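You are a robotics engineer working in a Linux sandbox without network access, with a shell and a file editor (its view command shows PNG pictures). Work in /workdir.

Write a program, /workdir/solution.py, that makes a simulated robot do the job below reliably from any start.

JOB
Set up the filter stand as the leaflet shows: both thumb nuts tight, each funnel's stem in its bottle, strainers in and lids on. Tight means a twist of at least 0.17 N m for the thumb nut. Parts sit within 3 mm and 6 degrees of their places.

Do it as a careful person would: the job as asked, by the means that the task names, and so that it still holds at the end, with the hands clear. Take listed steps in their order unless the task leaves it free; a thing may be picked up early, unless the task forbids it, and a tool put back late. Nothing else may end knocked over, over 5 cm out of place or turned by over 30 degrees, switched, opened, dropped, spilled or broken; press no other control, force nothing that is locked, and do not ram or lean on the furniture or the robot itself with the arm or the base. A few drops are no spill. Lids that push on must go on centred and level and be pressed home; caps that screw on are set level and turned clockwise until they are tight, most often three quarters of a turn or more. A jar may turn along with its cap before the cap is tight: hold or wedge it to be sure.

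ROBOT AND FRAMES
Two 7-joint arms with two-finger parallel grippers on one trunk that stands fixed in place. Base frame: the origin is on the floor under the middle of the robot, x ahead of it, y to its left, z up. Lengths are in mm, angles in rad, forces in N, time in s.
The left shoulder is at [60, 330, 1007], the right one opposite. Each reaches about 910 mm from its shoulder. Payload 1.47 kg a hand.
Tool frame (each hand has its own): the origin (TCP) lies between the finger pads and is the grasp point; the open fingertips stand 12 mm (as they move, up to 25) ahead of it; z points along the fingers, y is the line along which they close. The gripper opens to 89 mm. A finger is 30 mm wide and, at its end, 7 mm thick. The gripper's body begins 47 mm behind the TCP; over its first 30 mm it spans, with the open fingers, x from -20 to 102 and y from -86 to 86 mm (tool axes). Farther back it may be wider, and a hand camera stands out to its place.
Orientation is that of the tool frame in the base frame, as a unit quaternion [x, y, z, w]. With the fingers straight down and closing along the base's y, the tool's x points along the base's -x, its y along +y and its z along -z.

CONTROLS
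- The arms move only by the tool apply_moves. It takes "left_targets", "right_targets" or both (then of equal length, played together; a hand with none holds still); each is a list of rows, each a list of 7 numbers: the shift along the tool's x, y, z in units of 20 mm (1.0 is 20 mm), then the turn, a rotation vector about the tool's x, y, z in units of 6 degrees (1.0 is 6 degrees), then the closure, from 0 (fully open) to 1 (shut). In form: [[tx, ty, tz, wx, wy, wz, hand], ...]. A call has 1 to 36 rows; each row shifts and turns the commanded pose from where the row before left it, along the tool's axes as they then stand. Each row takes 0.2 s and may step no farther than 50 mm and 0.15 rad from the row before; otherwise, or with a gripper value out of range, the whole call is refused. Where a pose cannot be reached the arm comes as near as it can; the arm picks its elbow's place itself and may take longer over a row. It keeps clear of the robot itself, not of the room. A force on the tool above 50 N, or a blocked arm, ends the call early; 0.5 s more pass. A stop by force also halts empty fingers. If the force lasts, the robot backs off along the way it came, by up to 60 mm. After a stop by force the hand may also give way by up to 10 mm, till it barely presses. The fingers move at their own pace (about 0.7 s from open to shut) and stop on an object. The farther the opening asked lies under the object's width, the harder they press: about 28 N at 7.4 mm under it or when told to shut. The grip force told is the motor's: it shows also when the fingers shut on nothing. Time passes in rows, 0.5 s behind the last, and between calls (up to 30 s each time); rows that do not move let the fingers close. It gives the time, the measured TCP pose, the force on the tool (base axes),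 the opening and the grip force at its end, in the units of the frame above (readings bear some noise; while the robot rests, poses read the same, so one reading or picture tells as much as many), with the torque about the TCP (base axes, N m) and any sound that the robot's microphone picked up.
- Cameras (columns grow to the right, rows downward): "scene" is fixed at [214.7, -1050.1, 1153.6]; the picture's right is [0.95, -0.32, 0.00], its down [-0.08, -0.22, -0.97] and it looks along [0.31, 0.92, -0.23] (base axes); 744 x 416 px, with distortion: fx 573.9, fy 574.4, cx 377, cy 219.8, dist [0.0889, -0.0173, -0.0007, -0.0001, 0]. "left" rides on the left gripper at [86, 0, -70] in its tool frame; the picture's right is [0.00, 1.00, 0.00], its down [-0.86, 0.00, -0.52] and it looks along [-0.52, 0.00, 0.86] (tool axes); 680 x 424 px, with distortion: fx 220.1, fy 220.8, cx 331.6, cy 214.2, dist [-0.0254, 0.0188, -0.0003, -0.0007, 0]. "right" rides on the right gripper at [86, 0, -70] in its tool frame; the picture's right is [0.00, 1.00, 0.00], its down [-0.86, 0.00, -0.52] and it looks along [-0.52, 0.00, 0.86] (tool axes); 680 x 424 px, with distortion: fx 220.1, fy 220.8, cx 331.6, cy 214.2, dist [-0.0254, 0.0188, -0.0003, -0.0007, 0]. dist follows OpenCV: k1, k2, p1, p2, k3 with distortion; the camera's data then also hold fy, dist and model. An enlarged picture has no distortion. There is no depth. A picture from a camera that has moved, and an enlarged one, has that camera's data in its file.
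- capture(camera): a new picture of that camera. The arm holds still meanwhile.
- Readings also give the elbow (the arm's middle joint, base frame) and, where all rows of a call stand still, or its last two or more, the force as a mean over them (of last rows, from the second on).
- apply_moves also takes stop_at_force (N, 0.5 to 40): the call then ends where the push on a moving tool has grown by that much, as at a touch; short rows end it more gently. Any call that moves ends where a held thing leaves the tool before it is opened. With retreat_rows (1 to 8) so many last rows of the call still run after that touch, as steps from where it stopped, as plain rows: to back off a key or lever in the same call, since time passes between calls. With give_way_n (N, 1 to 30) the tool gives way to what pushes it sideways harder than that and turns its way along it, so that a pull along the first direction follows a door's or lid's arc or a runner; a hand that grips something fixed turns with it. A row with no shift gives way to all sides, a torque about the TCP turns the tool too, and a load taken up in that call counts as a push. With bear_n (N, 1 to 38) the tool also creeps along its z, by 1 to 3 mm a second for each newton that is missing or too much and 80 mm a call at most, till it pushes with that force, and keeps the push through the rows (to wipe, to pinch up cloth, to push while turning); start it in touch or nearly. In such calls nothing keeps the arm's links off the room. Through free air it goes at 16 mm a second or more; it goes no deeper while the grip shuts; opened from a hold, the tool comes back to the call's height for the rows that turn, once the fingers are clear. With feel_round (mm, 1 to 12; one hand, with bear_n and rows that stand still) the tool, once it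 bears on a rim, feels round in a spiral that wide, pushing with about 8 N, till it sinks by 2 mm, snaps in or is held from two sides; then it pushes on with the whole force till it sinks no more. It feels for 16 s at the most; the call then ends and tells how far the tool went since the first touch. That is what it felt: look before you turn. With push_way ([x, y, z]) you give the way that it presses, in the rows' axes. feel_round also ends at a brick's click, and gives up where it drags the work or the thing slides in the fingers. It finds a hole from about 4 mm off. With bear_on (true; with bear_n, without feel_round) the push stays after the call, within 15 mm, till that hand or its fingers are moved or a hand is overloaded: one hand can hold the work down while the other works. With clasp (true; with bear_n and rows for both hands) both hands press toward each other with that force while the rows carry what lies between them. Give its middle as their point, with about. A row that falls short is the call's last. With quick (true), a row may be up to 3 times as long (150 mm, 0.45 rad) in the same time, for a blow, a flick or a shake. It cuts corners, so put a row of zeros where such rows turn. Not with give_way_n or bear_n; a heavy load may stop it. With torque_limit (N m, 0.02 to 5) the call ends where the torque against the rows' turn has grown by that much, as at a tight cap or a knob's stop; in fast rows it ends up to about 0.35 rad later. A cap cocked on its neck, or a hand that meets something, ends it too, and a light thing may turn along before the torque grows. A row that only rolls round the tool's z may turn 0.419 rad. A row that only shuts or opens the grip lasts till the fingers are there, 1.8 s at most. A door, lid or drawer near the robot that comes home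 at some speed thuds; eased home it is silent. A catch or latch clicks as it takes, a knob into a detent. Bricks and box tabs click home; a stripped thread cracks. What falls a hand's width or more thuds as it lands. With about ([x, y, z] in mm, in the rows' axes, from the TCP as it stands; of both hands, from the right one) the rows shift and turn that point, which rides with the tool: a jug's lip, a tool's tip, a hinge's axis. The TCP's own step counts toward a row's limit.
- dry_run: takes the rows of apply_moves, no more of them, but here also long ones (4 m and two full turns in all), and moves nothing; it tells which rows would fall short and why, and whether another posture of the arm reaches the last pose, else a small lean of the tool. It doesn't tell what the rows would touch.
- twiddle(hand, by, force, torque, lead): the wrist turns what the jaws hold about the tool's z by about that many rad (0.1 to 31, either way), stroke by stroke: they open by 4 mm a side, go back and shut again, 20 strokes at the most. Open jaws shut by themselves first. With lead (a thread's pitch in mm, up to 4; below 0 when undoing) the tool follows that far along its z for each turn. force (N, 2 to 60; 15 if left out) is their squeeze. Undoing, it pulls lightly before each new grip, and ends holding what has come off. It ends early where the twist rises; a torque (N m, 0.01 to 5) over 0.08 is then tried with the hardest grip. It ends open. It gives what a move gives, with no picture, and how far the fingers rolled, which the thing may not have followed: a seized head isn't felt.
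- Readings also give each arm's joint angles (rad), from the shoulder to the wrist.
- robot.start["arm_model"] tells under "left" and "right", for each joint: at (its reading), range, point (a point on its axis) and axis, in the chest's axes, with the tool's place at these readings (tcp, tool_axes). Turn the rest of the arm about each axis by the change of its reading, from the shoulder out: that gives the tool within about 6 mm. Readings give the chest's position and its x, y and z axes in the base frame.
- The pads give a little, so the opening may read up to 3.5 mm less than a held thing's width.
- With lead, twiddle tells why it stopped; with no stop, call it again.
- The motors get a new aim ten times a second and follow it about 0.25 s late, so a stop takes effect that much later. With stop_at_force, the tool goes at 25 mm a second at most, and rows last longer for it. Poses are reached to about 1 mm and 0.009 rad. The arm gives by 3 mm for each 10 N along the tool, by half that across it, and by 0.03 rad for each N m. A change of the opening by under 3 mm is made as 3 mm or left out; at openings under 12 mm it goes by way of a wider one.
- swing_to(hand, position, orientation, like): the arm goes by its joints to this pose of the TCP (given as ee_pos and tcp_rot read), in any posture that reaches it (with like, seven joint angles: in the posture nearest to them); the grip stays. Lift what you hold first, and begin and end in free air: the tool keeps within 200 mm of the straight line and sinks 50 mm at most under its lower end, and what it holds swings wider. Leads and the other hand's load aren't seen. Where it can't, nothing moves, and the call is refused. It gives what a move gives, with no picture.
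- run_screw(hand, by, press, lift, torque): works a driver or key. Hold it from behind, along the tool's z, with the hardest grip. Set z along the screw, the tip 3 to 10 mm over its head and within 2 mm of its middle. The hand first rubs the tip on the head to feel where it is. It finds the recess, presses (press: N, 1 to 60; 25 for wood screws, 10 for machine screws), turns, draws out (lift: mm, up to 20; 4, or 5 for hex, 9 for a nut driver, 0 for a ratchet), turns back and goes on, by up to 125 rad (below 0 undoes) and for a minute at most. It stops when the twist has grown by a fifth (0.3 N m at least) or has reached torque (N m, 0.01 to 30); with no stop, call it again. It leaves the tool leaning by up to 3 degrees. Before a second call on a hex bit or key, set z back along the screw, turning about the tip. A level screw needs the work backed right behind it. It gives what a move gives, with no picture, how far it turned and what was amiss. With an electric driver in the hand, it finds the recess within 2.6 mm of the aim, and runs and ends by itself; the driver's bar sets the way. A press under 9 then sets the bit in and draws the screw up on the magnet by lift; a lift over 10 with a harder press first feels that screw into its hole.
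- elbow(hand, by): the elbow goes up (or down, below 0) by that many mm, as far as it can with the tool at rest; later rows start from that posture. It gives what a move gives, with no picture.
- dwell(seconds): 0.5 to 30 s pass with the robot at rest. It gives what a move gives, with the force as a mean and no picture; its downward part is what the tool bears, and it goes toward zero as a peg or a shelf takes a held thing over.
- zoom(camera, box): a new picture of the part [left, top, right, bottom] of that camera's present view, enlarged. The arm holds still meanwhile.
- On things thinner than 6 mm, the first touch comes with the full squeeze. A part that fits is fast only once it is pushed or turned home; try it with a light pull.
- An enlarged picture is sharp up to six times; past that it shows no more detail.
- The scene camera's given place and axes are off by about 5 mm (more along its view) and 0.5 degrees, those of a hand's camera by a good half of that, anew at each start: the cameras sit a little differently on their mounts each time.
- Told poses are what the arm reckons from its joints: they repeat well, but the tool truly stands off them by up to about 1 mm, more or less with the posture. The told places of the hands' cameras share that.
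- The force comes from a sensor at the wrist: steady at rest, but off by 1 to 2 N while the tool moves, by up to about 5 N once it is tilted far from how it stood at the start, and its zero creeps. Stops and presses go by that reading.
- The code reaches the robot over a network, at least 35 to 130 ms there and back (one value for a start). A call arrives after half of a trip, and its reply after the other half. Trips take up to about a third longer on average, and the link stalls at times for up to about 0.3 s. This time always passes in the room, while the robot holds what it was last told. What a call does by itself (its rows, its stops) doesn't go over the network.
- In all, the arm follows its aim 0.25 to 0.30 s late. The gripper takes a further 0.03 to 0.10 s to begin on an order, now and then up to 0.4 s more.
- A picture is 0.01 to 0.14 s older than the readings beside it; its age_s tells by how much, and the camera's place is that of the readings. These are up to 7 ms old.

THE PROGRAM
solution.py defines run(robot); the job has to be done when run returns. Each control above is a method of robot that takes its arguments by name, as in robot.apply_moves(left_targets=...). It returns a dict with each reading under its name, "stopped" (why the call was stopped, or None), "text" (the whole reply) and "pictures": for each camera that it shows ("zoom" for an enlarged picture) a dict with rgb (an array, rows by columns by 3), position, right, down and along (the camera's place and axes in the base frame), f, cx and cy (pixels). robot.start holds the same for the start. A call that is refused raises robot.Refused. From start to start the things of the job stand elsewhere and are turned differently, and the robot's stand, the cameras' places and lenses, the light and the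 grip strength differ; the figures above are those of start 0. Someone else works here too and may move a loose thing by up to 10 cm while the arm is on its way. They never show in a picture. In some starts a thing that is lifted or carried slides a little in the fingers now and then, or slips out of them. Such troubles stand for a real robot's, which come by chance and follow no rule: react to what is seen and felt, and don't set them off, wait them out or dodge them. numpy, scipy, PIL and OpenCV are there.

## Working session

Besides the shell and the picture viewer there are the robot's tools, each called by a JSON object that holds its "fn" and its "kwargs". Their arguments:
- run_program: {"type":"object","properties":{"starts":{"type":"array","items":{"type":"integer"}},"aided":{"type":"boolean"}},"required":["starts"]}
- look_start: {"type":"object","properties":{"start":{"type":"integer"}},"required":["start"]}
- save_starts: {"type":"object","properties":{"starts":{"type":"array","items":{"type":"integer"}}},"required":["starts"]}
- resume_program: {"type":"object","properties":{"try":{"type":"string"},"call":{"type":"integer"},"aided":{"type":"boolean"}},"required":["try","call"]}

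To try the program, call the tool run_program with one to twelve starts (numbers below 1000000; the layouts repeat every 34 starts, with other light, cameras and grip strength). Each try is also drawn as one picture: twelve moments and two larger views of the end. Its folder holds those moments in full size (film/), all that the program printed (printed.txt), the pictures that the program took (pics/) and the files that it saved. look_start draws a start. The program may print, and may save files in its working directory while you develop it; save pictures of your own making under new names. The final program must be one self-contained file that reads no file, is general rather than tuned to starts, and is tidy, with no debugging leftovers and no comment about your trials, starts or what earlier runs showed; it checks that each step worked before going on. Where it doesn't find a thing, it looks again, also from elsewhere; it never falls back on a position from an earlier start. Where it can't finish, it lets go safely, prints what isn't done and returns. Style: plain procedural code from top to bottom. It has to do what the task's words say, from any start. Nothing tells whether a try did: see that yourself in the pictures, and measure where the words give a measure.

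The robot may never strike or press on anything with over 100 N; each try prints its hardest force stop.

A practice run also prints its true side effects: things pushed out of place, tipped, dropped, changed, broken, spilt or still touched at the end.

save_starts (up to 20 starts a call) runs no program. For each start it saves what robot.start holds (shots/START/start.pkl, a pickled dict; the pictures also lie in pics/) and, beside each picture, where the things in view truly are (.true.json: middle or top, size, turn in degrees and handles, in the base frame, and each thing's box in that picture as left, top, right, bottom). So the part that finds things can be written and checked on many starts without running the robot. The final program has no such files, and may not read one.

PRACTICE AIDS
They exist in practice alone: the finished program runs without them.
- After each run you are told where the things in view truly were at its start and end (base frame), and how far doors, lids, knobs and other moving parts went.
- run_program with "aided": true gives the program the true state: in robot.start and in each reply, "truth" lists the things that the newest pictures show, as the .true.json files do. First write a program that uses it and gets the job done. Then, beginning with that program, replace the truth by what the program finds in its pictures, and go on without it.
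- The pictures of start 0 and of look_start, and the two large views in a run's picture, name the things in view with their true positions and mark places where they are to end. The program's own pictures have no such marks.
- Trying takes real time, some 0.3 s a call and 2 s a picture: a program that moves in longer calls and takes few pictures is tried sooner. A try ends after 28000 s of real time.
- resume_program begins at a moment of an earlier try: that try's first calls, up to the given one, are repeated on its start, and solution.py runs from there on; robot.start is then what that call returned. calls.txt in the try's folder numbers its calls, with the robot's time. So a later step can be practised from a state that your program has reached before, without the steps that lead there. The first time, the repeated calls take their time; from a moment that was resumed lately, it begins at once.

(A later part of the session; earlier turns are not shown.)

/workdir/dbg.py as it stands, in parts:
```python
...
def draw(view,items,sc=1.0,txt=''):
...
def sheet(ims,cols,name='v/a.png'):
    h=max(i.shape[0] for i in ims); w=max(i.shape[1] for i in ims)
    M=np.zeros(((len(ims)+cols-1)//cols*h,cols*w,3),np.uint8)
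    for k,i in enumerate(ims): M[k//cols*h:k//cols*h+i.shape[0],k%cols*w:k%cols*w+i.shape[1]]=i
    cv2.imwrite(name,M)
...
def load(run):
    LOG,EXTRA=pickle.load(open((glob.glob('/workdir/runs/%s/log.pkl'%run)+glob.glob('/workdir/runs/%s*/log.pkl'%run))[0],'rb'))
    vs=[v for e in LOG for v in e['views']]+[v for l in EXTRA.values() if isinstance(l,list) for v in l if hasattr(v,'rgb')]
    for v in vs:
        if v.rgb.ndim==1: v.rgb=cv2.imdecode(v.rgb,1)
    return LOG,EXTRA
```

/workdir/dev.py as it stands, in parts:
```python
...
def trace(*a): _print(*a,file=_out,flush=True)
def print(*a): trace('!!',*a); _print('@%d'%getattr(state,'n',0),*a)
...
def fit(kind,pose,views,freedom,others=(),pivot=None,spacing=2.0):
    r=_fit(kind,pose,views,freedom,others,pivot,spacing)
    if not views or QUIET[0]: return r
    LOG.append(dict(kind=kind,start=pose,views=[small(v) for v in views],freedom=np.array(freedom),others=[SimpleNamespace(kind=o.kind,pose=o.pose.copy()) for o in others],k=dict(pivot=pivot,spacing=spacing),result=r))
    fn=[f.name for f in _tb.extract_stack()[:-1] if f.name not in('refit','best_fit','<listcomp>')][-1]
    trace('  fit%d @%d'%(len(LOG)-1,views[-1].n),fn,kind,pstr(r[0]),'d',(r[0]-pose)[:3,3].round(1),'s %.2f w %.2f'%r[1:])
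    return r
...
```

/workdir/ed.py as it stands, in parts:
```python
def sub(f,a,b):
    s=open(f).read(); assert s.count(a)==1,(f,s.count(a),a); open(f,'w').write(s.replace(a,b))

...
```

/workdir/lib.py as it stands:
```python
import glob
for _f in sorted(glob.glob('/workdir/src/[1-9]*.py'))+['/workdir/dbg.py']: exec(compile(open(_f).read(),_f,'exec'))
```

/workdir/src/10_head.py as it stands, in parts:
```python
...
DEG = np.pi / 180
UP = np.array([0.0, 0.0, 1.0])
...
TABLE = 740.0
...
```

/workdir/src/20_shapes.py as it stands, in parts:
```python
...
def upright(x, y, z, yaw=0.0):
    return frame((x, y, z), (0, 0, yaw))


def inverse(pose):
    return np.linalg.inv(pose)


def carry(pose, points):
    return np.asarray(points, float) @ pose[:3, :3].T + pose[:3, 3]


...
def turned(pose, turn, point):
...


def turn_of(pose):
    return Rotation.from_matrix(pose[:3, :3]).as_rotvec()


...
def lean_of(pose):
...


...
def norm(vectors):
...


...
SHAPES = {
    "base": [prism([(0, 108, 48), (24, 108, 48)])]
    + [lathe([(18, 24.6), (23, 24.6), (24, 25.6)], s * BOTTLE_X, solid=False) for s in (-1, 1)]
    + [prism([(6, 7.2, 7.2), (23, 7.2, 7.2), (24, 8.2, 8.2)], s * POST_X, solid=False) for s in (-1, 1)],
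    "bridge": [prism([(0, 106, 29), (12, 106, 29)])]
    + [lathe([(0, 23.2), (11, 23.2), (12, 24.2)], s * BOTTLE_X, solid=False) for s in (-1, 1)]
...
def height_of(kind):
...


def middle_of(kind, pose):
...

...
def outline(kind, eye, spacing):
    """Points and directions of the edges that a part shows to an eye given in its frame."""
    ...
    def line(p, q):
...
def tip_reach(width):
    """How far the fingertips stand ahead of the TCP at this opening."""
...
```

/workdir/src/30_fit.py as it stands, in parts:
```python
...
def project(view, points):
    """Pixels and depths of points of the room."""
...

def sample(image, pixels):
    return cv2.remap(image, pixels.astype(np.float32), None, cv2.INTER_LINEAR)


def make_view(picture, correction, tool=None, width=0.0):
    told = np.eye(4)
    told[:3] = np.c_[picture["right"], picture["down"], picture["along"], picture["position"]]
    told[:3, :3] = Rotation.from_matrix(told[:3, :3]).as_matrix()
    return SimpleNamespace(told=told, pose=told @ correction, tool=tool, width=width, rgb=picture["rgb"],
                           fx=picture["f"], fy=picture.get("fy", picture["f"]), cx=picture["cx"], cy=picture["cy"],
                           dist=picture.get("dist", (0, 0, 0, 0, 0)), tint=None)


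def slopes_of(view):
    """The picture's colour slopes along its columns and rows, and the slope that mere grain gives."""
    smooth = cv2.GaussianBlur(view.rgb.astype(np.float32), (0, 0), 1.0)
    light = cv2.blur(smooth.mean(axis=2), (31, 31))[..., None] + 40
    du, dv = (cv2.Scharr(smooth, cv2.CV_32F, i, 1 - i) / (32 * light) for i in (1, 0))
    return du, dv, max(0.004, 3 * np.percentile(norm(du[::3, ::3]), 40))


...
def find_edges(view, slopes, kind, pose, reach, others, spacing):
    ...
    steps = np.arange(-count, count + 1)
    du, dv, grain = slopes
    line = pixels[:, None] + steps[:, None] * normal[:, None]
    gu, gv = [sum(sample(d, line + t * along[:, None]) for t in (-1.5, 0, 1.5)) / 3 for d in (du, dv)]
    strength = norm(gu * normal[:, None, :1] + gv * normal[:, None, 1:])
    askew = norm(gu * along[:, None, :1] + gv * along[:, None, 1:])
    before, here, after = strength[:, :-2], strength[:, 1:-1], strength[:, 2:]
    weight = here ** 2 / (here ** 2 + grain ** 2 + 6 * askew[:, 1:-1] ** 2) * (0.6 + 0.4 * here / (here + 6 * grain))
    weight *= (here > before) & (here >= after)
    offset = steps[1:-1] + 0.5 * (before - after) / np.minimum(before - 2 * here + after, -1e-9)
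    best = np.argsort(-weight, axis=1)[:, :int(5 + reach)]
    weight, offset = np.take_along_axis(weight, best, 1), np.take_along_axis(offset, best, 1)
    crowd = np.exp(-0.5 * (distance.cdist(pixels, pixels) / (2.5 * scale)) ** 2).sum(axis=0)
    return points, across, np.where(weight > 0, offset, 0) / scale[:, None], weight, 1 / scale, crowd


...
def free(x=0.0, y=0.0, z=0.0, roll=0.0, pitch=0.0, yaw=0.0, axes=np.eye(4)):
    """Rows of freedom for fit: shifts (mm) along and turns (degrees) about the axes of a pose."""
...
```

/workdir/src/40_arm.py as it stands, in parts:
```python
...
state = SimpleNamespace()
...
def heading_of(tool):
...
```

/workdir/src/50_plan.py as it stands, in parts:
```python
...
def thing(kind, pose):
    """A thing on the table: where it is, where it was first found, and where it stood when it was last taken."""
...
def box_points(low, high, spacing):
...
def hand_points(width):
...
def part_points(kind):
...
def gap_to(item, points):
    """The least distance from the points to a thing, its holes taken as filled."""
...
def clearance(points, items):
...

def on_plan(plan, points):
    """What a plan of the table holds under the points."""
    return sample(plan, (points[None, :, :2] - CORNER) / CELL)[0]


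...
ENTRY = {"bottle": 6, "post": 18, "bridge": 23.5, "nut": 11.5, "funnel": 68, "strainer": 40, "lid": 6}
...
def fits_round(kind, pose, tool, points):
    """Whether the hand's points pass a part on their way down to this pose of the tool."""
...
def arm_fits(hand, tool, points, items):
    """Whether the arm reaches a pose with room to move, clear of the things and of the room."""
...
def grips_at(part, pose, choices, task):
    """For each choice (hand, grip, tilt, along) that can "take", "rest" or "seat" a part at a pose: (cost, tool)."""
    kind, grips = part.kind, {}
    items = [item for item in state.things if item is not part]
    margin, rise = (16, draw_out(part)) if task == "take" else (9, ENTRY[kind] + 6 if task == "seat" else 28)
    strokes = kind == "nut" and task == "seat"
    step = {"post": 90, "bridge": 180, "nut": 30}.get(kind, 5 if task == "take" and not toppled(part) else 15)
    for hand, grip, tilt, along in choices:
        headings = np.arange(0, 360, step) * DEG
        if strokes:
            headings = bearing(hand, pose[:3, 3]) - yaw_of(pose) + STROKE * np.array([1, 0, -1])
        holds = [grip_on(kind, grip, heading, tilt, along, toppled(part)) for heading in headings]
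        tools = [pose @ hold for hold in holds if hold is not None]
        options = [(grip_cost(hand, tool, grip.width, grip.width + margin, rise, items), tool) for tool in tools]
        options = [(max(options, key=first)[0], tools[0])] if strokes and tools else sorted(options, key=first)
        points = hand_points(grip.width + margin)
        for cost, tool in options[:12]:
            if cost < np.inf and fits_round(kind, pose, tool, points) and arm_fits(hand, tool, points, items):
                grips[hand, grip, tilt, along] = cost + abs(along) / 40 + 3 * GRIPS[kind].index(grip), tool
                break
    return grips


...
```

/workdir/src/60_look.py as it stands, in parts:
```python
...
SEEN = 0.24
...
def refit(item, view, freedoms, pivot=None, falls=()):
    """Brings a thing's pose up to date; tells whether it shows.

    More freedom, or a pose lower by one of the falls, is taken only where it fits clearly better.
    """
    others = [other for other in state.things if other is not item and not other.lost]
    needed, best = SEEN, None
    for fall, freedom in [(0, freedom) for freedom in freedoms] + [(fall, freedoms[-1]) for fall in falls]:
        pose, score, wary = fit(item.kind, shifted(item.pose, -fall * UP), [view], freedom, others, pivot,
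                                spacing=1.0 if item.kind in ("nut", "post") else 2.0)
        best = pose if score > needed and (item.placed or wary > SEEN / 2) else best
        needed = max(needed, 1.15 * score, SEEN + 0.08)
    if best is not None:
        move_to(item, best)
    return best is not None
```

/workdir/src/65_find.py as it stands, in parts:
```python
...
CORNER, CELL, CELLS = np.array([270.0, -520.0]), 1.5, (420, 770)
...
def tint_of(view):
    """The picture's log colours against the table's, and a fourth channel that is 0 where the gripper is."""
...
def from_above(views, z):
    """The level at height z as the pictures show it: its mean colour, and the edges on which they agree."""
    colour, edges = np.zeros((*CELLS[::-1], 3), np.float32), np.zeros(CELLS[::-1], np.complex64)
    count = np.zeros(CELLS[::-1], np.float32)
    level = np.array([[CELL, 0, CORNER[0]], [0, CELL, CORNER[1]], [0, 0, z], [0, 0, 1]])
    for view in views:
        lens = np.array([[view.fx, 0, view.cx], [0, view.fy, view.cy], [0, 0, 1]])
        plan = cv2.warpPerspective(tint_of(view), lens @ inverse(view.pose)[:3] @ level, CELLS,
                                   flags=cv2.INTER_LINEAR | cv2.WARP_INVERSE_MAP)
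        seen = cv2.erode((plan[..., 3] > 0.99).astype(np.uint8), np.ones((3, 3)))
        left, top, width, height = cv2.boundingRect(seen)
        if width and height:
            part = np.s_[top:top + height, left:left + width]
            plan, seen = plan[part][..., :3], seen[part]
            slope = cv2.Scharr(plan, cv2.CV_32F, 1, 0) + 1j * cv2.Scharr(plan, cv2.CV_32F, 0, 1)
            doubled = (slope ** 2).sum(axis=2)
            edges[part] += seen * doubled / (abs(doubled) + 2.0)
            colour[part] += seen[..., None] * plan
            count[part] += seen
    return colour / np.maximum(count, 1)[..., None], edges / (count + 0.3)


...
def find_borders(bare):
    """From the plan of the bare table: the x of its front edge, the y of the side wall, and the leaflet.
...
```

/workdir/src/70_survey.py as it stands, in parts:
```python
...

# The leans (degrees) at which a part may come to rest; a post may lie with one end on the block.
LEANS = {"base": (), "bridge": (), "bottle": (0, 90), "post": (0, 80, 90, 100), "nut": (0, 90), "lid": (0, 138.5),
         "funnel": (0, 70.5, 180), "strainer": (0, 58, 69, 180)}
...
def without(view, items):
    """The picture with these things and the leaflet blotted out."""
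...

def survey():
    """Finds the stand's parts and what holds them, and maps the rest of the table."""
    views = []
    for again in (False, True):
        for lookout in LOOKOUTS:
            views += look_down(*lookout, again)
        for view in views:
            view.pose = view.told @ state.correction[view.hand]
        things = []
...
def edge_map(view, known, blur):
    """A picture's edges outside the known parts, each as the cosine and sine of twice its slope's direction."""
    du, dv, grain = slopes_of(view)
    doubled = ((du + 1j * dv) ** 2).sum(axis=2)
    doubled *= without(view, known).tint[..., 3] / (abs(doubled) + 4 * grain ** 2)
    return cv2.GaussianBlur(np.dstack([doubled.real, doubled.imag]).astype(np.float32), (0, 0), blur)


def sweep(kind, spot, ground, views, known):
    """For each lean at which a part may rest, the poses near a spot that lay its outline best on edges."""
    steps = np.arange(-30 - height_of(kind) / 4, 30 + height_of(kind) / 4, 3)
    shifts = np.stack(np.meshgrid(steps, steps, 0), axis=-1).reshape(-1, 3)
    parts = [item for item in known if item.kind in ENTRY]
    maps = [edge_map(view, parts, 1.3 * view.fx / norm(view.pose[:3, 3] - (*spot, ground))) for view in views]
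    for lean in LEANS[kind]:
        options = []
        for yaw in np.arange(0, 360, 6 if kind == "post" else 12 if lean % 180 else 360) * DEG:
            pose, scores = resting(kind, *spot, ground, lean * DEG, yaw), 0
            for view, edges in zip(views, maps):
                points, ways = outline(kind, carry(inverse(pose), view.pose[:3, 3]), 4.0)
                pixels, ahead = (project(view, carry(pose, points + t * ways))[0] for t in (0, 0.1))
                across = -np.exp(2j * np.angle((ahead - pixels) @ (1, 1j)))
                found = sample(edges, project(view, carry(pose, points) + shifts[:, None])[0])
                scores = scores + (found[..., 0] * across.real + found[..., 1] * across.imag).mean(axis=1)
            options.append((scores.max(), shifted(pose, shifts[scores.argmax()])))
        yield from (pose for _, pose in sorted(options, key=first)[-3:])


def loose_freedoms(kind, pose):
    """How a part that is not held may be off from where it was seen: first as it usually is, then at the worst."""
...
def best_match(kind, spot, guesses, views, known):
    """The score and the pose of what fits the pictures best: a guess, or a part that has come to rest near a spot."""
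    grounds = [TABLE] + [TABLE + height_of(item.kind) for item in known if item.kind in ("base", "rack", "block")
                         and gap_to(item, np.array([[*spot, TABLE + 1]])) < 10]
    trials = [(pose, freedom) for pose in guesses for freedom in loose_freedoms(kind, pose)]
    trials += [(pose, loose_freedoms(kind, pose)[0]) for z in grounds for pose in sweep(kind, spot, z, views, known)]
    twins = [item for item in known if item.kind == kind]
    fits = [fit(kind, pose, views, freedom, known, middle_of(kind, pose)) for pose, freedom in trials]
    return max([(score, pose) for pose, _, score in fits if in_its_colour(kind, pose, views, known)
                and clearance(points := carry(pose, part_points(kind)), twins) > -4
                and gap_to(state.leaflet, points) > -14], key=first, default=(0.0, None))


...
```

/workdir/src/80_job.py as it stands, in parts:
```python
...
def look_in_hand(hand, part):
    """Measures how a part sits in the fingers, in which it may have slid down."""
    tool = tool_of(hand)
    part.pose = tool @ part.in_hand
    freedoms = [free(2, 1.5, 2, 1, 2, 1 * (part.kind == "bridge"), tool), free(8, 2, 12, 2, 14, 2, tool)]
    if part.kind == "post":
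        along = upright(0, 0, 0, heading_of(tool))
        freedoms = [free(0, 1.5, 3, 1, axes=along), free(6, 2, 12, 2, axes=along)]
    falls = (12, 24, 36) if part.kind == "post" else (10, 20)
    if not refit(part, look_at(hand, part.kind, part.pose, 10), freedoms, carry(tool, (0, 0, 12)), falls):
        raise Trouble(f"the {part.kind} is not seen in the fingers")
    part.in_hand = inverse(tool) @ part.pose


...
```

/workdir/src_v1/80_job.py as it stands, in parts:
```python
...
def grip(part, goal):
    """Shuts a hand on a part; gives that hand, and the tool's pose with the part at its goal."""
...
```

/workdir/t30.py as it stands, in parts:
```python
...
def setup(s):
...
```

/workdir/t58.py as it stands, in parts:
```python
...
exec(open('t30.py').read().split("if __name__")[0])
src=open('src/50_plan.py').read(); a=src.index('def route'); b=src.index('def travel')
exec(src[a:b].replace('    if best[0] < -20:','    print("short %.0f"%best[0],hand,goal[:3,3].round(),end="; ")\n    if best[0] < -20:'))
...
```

View /workdir/v/a.png

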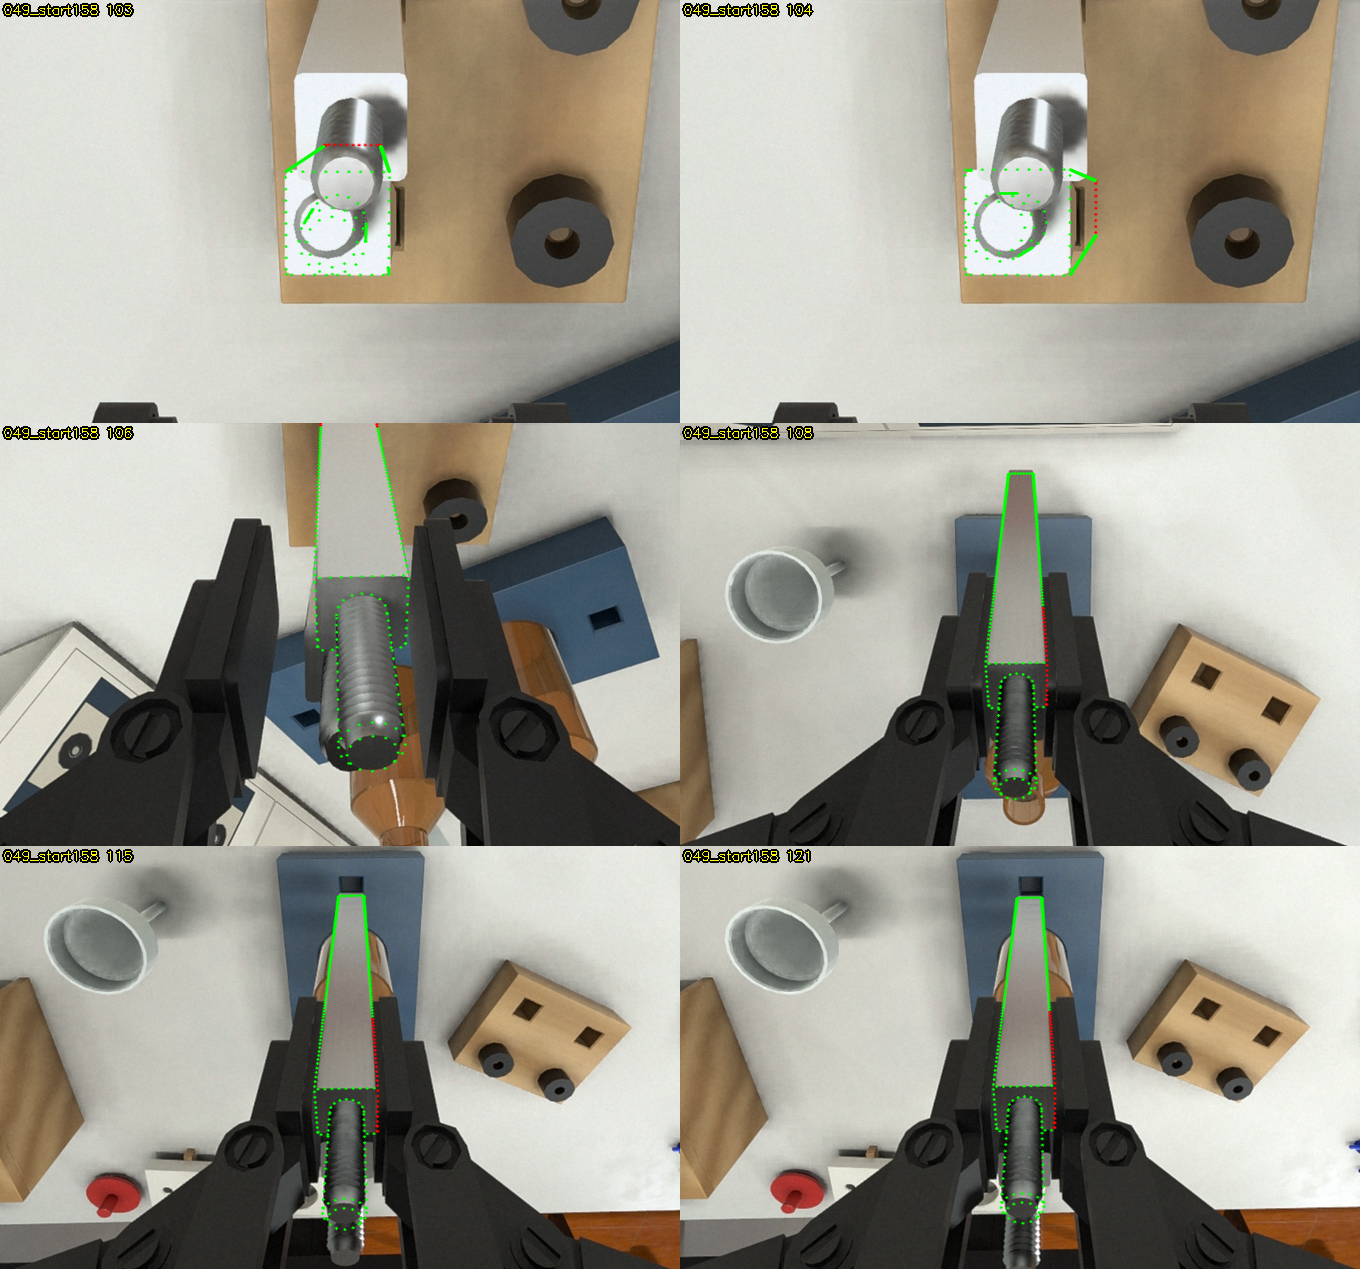

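```bash
cd /workdir; cat > t61.py <<'E'
# observability of a held post's pitch
from lib import *
import re
for run in ('048_start167','048_start168','048_start170','048_start171','048_start172','041_start156','041_start157'):
    LOG,_=load(run); T=open('runs/%s/trace.txt'%run).read()
    ids={}
    for i,n in re.findall(r'fit(\d+) @(\d+) look_in_hand post',T): ids.setdefault(n,int(i))
    for n,i in ids.items():
        e=LOG[i]; v=e['views'][0]; tool=v.tool; p=e['result'][0]; piv=carry(tool,(0,0,12)); out=[]
        along=upright(0,0,0,heading_of(tool))
        for d in (-10,-5,0,5,10):
            q=turned(p,tool[:3,1]*d*DEG,piv)
            r,s,w=fit('post',q,[v],free(6,2,8,2,12,axes=along),e['others'],piv,1.0)
            r0,s0,_=fit('post',q,[v],free(6,2,12,2,axes=along),e['others'],piv,1.0)
            out.append('%5.1f %5.1f %.2f|%.2f'%(turn_of(r@inverse(p))@tool[:3,1]/DEG,(r-p)[:3,3]@along[:3,0],s,s0))
        print(run[-3:],n,'tilt %.0f'%(np.arccos(-tool[2,2])/DEG),'s %.2f'%e['result'][1],' ; '.join(out))
E
python3 t61.py
```

```text
167 89 tilt 32 s 0.54 -16.0 -42.3 0.52|0.53 ;   0.8   0.6 0.73|0.54 ;   0.8   0.6 0.73|0.66 ;   0.8   0.6 0.72|0.35 ;   0.8   0.6 0.73|0.27
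167 95 tilt 32 s 0.52 -16.5 -42.5 0.53|0.55 ;  -0.2  -1.2 0.73|0.55 ;  -0.2  -1.2 0.73|0.71 ;  -0.2  -1.2 0.73|0.36 ;  -0.2  -1.2 0.73|0.23
167 124 tilt 8 s 0.45  -1.5  -4.6 0.58|0.40 ;  -1.5  -4.6 0.58|0.42 ;  -1.4  -4.5 0.58|0.54 ;  -1.4  -4.5 0.58|0.35 ;  -1.4  -4.5 0.58|0.40
168 98 tilt 16 s 0.63   0.3   0.6 0.64|0.36 ;   0.2   0.5 0.64|0.52 ;   0.2   0.5 0.64|0.63 ;   0.3   0.5 0.64|0.42 ;   0.3   0.5 0.63|0.30
168 115 tilt 24 s 0.64   0.3   0.5 0.65|0.28 ;   0.3   0.5 0.65|0.44 ;   0.3   0.5 0.65|0.64 ;   0.4   0.5 0.64|0.37 ;   0.4   0.5 0.63|0.26
170 91 tilt 16 s 0.66   0.4   0.3 0.68|0.33 ;   0.4   0.3 0.67|0.44 ;   0.4   0.3 0.67|0.65 ;   0.4   0.3 0.67|0.48 ;   0.4   0.3 0.64|0.34
170 98 tilt 16 s 0.64  -0.5  -0.8 0.66|0.34 ;   0.3   0.6 0.64|0.45 ;   0.3   0.6 0.64|0.63 ;   0.3   0.6 0.64|0.42 ;   0.3   0.6 0.64|0.27
170 124 tilt 8 s 0.58  -0.8  -2.8 0.65|0.39 ;   0.8   0.2 0.63|0.49 ;   0.8   0.2 0.63|0.64 ;   0.8   0.2 0.63|0.45 ;   0.8   0.2 0.63|0.30
170 130 tilt 8 s 0.58  -0.5  -2.1 0.63|0.43 ;   0.7   0.2 0.61|0.43 ;   0.7   0.2 0.61|0.62 ;   0.7   0.2 0.61|0.44 ;   0.7   0.2 0.61|0.28
171 98 tilt 24 s 0.51   0.1  -0.9 0.69|0.29 ;   0.3  -1.0 0.67|0.43 ;   0.1  -0.9 0.69|0.69 ;   0.1  -0.9 0.69|0.34 ;   0.2  -1.0 0.67|0.18
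171 119 tilt 0 s 0.56   0.6   1.2 0.55|0.37 ;   0.6   1.2 0.55|0.48 ;   0.6   1.2 0.55|0.56 ;   0.6   1.2 0.55|0.42 ;   0.6   1.2 0.55|0.33
171 125 tilt 0 s 0.55  -0.1  -0.3 0.56|0.39 ;  -0.1  -0.4 0.56|0.48 ;  -0.1  -0.4 0.56|0.56 ;  -1.9  -3.7 0.59|0.46 ;  -0.1  -0.4 0.56|0.39
172 95 tilt 16 s 0.52   0.7   2.8 0.71|0.37 ;   0.7   2.8 0.70|0.44 ;   0.7   2.8 0.70|0.68 ;   0.7   2.8 0.70|0.47 ;   0.7   2.8 0.70|0.32
172 122 tilt 0 s 0.58  -0.2  -1.2 0.58|0.37 ;   1.1   0.9 0.58|0.47 ;   1.1   1.0 0.58|0.58 ;   1.1   0.9 0.59|0.42 ;   1.1   0.9 0.58|0.41
172 130 tilt 1 s 0.53   1.2   0.9 0.56|0.37 ;   1.1   0.9 0.55|0.44 ;   1.1   0.9 0.55|0.50 ;   1.1   0.9 0.55|0.43 ;   1.1   0.9 0.55|0.38
156 115 tilt 40 s 0.39 -10.9 -26.4 0.37|0.39 ;   0.1   1.5 0.64|0.42 ;   0.1   1.5 0.64|0.58 ;   0.1   1.5 0.65|0.44 ;   4.7  13.1 0.47|0.32
156 135 tilt 0 s 0.70   0.3   0.7 0.70|0.47 ;   1.2   2.4 0.70|0.51 ;   1.2   2.4 0.70|0.69 ;   1.2   2.4 0.70|0.55 ;   1.2   2.4 0.70|0.43
157 84 tilt 16 s 0.48   0.1   1.1 0.54|0.33 ;   0.1   1.2 0.53|0.44 ;   0.2   1.2 0.53|0.53 ;   3.2   6.7 0.53|0.44 ;   0.2   1.2 0.53|0.29
157 102 tilt 0 s 0.56  -1.6  -2.8 0.60|0.46 ;  -1.4  -2.5 0.60|0.50 ;  -1.4  -2.5 0.61|0.57 ;  -1.4  -2.4 0.61|0.44 ;  -1.4  -2.5 0.61|0.36
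```

```bash
cd /workdir; cp -r src src_v2; cat > /tmp/e.py <<'E'
from ed import sub
sub('src/30_fit.py','''dist=picture.get("dist", (0, 0, 0, 0, 0)), tint=None)''','''dist=picture.get("dist", (0, 0, 0, 0, 0)), tint=None, mask=1)''')
sub('src/30_fit.py','''    return du, dv, max(0.004, 3 * np.percentile(norm(du[::3, ::3]), 40))''','''    return du * view.mask, dv * view.mask, max(0.004, 3 * np.percentile(norm(du[::3, ::3]), 40))''')
sub('src/50_plan.py','''def on_plan(plan, points):''','''def clear_of_twin(kind, points, items, gap):
    return clearance(points, [item for item in items if item.kind == kind]) > gap


def on_plan(plan, points):''')
sub('src/50_plan.py','''        points = hand_points(grip.width + margin)
        for cost, tool in options[:12]:
            if cost < np.inf and fits_round(kind, pose, tool, points) and arm_fits(hand, tool, points, items):
''','''        points = hand_points(grip.width + margin)
        between_pads = box_points(np.array([-15, 0, -25]), np.array([15, 0, 0]), 5) + tip_reach(grip.width) * UP
        for cost, tool in options[:12]:
            if (cost < np.inf and clear_of_twin(kind, carry(tool, between_pads), items, 2)
                    and fits_round(kind, pose, tool, points) and arm_fits(hand, tool, points, items)):
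''')
sub('src/60_look.py','''        best = pose if score > needed and (item.placed or wary > SEEN / 2) else best
        needed = max(needed, 1.15 * score, SEEN + 0.08)
''','''        if clear_of_twin(item.kind, carry(pose, part_points(item.kind)), others, -4):
            best = pose if score > needed and (item.placed or wary > SEEN / 2) else best
            needed = max(needed, 1.15 * score, SEEN + 0.08)
''')
sub('src/70_survey.py','''# The leans (degrees) at which a part may come to rest; a post may lie with one end on the block.
LEANS = {"base": (), "bridge": (), "bottle": (0, 90), "post": (0, 80, 90, 100), "nut": (0, 90), "lid": (0, 138.5),''','''# The leans (degrees) at which a part may come to rest; a post may lean against anything.
LEANS = {"base": (), "bridge": (), "bottle": (0, 90), "post": range(0, 110, 10), "nut": (0, 90), "lid": (0, 138.5),''')
sub('src/70_survey.py','''def survey():''','''def without_edges(view, items):
    """The picture with the straight edges of these things taken out."""
    mask = np.ones((*view.rgb.shape[:2], 1), np.float32)
    for item in items:
        box = SHAPES[item.kind][0]
        corners = np.array(list(itertools.product((-box.a[0], box.a[0]), (-box.b[0], box.b[0]), box.z)))
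        pixels, depth = project(view, carry(item.pose, corners))
        for ends in map(list, itertools.combinations(range(8), 2)) if not box.round else ():
            if np.count_nonzero(np.subtract(*corners[ends])) == 1 and depth[ends].min() > 30:
                cv2.line(mask, *pixels[ends].astype(int).tolist(), 0, int(4 * view.fx / depth[ends].mean()) + 2)
    return SimpleNamespace(**{**vars(view), "mask": mask})


def survey():''')
sub('src/70_survey.py','''    parts = [item for item in known if item.kind in ENTRY]
    maps = [edge_map(view, parts, 1.3 * view.fx / norm(view.pose[:3, 3] - (*spot, ground))) for view in views]
''','''    parts = [item for item in known if item.kind in ENTRY and item.kind != "post"]
    maps = [edge_map(view, parts, 1.3 * view.fx / norm(view.pose[:3, 3] - (*spot, ground))) for view in views]
''')
sub('src/70_survey.py','''                points, ways = outline(kind, carry(inverse(pose), view.pose[:3, 3]), 4.0)
                pixels, ahead = (project(view, carry(pose, points + t * ways))[0] for t in (0, 0.1))
                across = -np.exp(2j * np.angle((ahead - pixels) @ (1, 1j)))
                found = sample(edges, project(view, carry(pose, points) + shifts[:, None])[0])
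                scores = scores + (found[..., 0] * across.real + found[..., 1] * across.imag).mean(axis=1)
''','''                points, ways = outline(kind, carry(inverse(pose), view.pose[:3, 3]), 4.0)
                pixels, ahead = (project(view, carry(pose, points + t * ways))[0] for t in (0, 0.1))
                across = -np.exp(2j * np.angle((ahead - pixels) @ (1, 1j)))
                lens = pinhole(view)
                rays = (carry(lens @ pose, points).T[:, None].astype(np.float32)
                        + (lens[:, :3] @ shifts.T)[..., None].astype(np.float32))
                found = cv2.remap(edges, rays[0] / rays[2], rays[1] / rays[2], cv2.INTER_NEAREST)
                scores = scores + found.reshape(len(shifts), -1) @ across.astype(np.complex64).view(np.float32) / len(points)
''')
sub('src/30_fit.py','''def sample(image, pixels):''','''def pinhole(view):
    """The matrix that takes points of the room to an enlarged picture's pixels, times their depths."""
    return np.array([[view.fx, 0, view.cx], [0, view.fy, view.cy], [0, 0, 1]]) @ inverse(view.pose)[:3]


def sample(image, pixels):''')
sub('src/65_find.py','''        lens = np.array([[view.fx, 0, view.cx], [0, view.fy, view.cy], [0, 0, 1]])
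        plan = cv2.warpPerspective(tint_of(view), lens @ inverse(view.pose)[:3] @ level, CELLS,
''','''        plan = cv2.warpPerspective(tint_of(view), pinhole(view) @ level, CELLS,
''')
sub('src/70_survey.py','''    trials = [(pose, freedom) for pose in guesses for freedom in loose_freedoms(kind, pose)]
    trials += [(pose, loose_freedoms(kind, pose)[0]) for z in grounds for pose in sweep(kind, spot, z, views, known)]
    twins = [item for item in known if item.kind == kind]
''','''    views = [without_edges(view, known) for view in views]
    trials = [(pose, freedom) for pose in guesses for freedom in loose_freedoms(kind, pose)]
    trials += [(pose, loose_freedoms(kind, pose)[1 if kind == "post" else 0])
               for ground in grounds for pose in sweep(kind, spot, ground, views, known)]
''')
sub('src/70_survey.py','''and clearance(points := carry(pose, part_points(kind)), twins) > -4''','''and clear_of_twin(kind, points := carry(pose, part_points(kind)), known, -4)''')
sub('src/80_job.py','''free(6, 2, 12, 2, axes=along)]''','''free(6, 2, 12, 2, axes=along), free(6, 2, 8, 2, 12, axes=along)]''')
sub('dbg.py','''        if v.rgb.ndim==1''','''        v.mask=1
        if v.rgb.ndim==1''')
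E
python3 -c "exec(open('/tmp/e.py').read())"
cat > t62.py <<'E'
# replay logged matches: t62.py run:idx ...
exec(open('t30.py').read().split("if __name__")[0])
ims=[]
for a in sys.argv[1:]:
    run,ii=a.split(':'); LOG,_=load(run); s=int(run.split('start')[1]); setup(s%34)
    ck=pickle.load(open(glob.glob('runs/%s*/ck.pkl'%run)[0],'rb')); state.front,state.wall,state.leaflet=find_borders(ck['maps'][1])
    for i in map(int,ii.split(',')):
        e=LOG[i]; known=[thing(o.kind,o.pose) for o in e['others']]; t=time.time(); k=e['kind']
        s,p=best_match(k,e['spot'],e['guesses'],e['views'],known); s1=s
        if s>0.1: s,p=max((s,p),best_match(k,middle_of(k,p)[:2],[p],e['views'],known),key=first)
        print(run,i,k,'%.2f %.2f'%(s1,s),p is not None and (middle_of(k,p).round(),round(lean_of(p)/DEG)),'%.0fs'%(time.time()-t),flush=True)
        ims+=[draw(v,[(k,p,known)] if p is not None else [],0.6,'%s %d %.2f'%(run,i,s)) for v in e['views']]
sheet(ims,4 if len(ims)>6 else 2)
E
python3 t62.py 049_start150:61 049_start153:57 049_start158:95
```

```text
049_start150 61 post 0.42 0.42 (array([ 774., -113.,  809.]), 60) 35s
049_start153 57 post 0.26 0.31 (array([635., -40., 743.]), 87) 55s
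049_start158 95 post 0.40 0.40 (array([ 626., -148.,  754.]), 90) 53s
```

View /workdir/v/a.png

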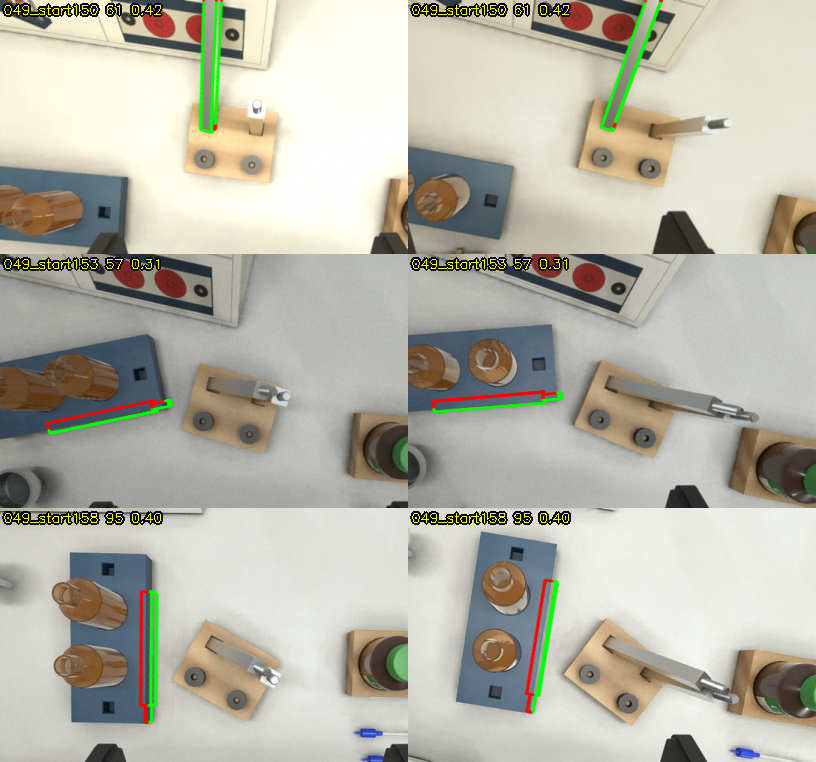

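```bash
cd /workdir; cat > t60.py <<'E'
from lib import *
ims=[]
for run,i in (('049_start153',57),('049_start158',95)):
    LOG,_=load(run); e=LOG[i]
    for v in e['views']:
        m=without_edges(v,e['others']).mask; du,dv,g=slopes_of(v)
        im=np.clip(np.hypot(norm(du),norm(dv))/g*40,0,255)[...,None].repeat(3,2); im[...,2]=np.maximum(im[...,2],120*(1-m[...,0])); im[...,:2]*=0.5+0.5*m
        ims.append(im.astype(np.uint8))
sheet(ims,2)
E
python3 t60.py
```

```text
(no output)
```

View /workdir/v/a.png

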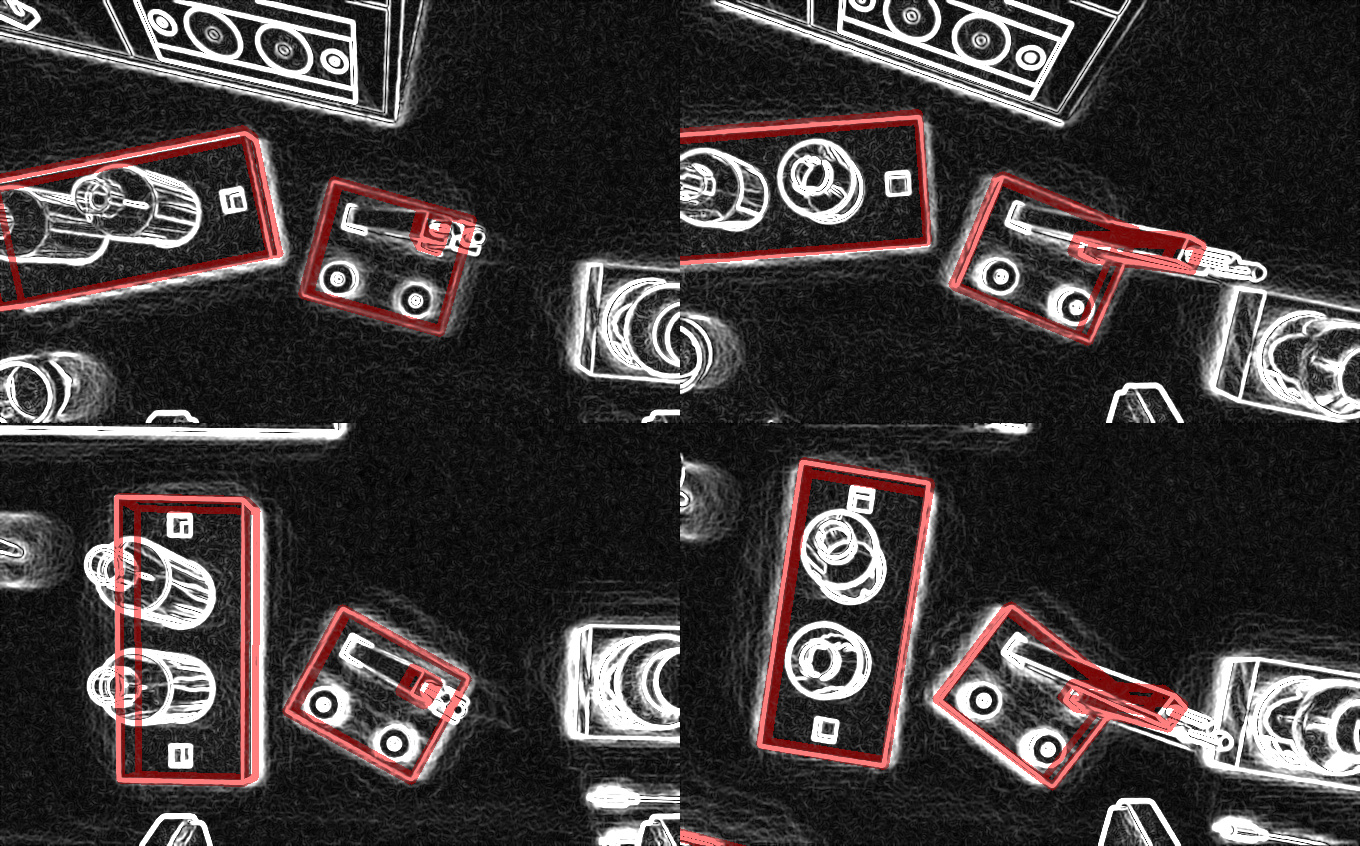

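```bash
cd /workdir; cat > /tmp/e.py <<'E'
from ed import sub
sub('src/30_fit.py','''tint=None, mask=1)''','''tint=None, mask=None)''')
sub('src/30_fit.py','''    return du * view.mask, dv * view.mask, max(''','''    return du, dv, max(''')
sub('src/30_fit.py','''    weight *= (here > before) & (here >= after)
''','''    weight *= (here > before) & (here >= after)
    weight *= 1 if view.mask is None else sample(view.mask, line[:, 1:-1])
''')
sub('src/70_survey.py','''    mask = np.ones((*view.rgb.shape[:2], 1), np.float32)
''','''    mask = np.ones(view.rgb.shape[:2], np.float32)
''')
sub('src/70_survey.py',''' if not box.round else ():''',''':''')
sub('src/70_survey.py','''    doubled *= without(view, known).tint[..., 3] /''','''    doubled *= view.mask * without(view, known).tint[..., 3] /''')
sub('src/70_survey.py','''    grounds = [TABLE] + [TABLE + height_of(item.kind) for item in known if item.kind in ("base", "rack", "block")
                         and gap_to(item, np.array([[*spot, TABLE + 1]])) < 10]
    views = [without_edges(view, known) for view in views]
''','''    boxes = [item for item in known if item.kind in ("base", "rack", "block")]
    grounds = [TABLE] + [TABLE + height_of(box.kind) for box in boxes if gap_to(box, np.array([[*spot, TABLE]])) < 10]
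    views = [without_edges(view, boxes) for view in views]
''')
sub('src/50_plan.py','''def clear_of_twin(kind, points, items, gap):
    return clearance(points, [item for item in items if item.kind == kind]) > gap
''','''def gap_to_twin(kind, points, items):
    return clearance(points, [item for item in items if item.kind == kind])


def on_twin(kind, pose, items):
    """Whether a part at this pose would have its lower half in the other part of its kind."""
    return gap_to_twin(kind, carry(pose, np.array_split(part_points(kind), 2)[0]), items) < -4
''')
sub('src/50_plan.py','''clear_of_twin(kind, carry(tool, between_pads), items, 2)''','''gap_to_twin(kind, carry(tool, between_pads), items) > 2''')
sub('src/60_look.py','''if clear_of_twin(item.kind, carry(pose, part_points(item.kind)), others, -4):''','''if not on_twin(item.kind, pose, others):''')
sub('src/70_survey.py','''                and clear_of_twin(kind, points := carry(pose, part_points(kind)), known, -4)
                and gap_to(state.leaflet, points) > -14], key=first, default=(0.0, None))''','''                and not on_twin(kind, pose, known) and gap_to(state.leaflet, carry(pose, part_points(kind))) > -14],
               key=first, default=(0.0, None))''')
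sub('dbg.py','v.mask=1','v.mask=None')
E
python3 -c "exec(open('/tmp/e.py').read())"
python3 t62.py 049_start150:61 049_start153:57 049_start158:95
```

```text
049_start150 61 post 0.16 0.16 (array([ 698., -139.,  825.]), 8) 56s
049_start153 57 post 0.33 0.36 (array([ 679., -220.,  838.]), 21) 48s
049_start158 95 post 0.44 0.44 (array([ 628., -271.,  834.]), 27) 45s
```

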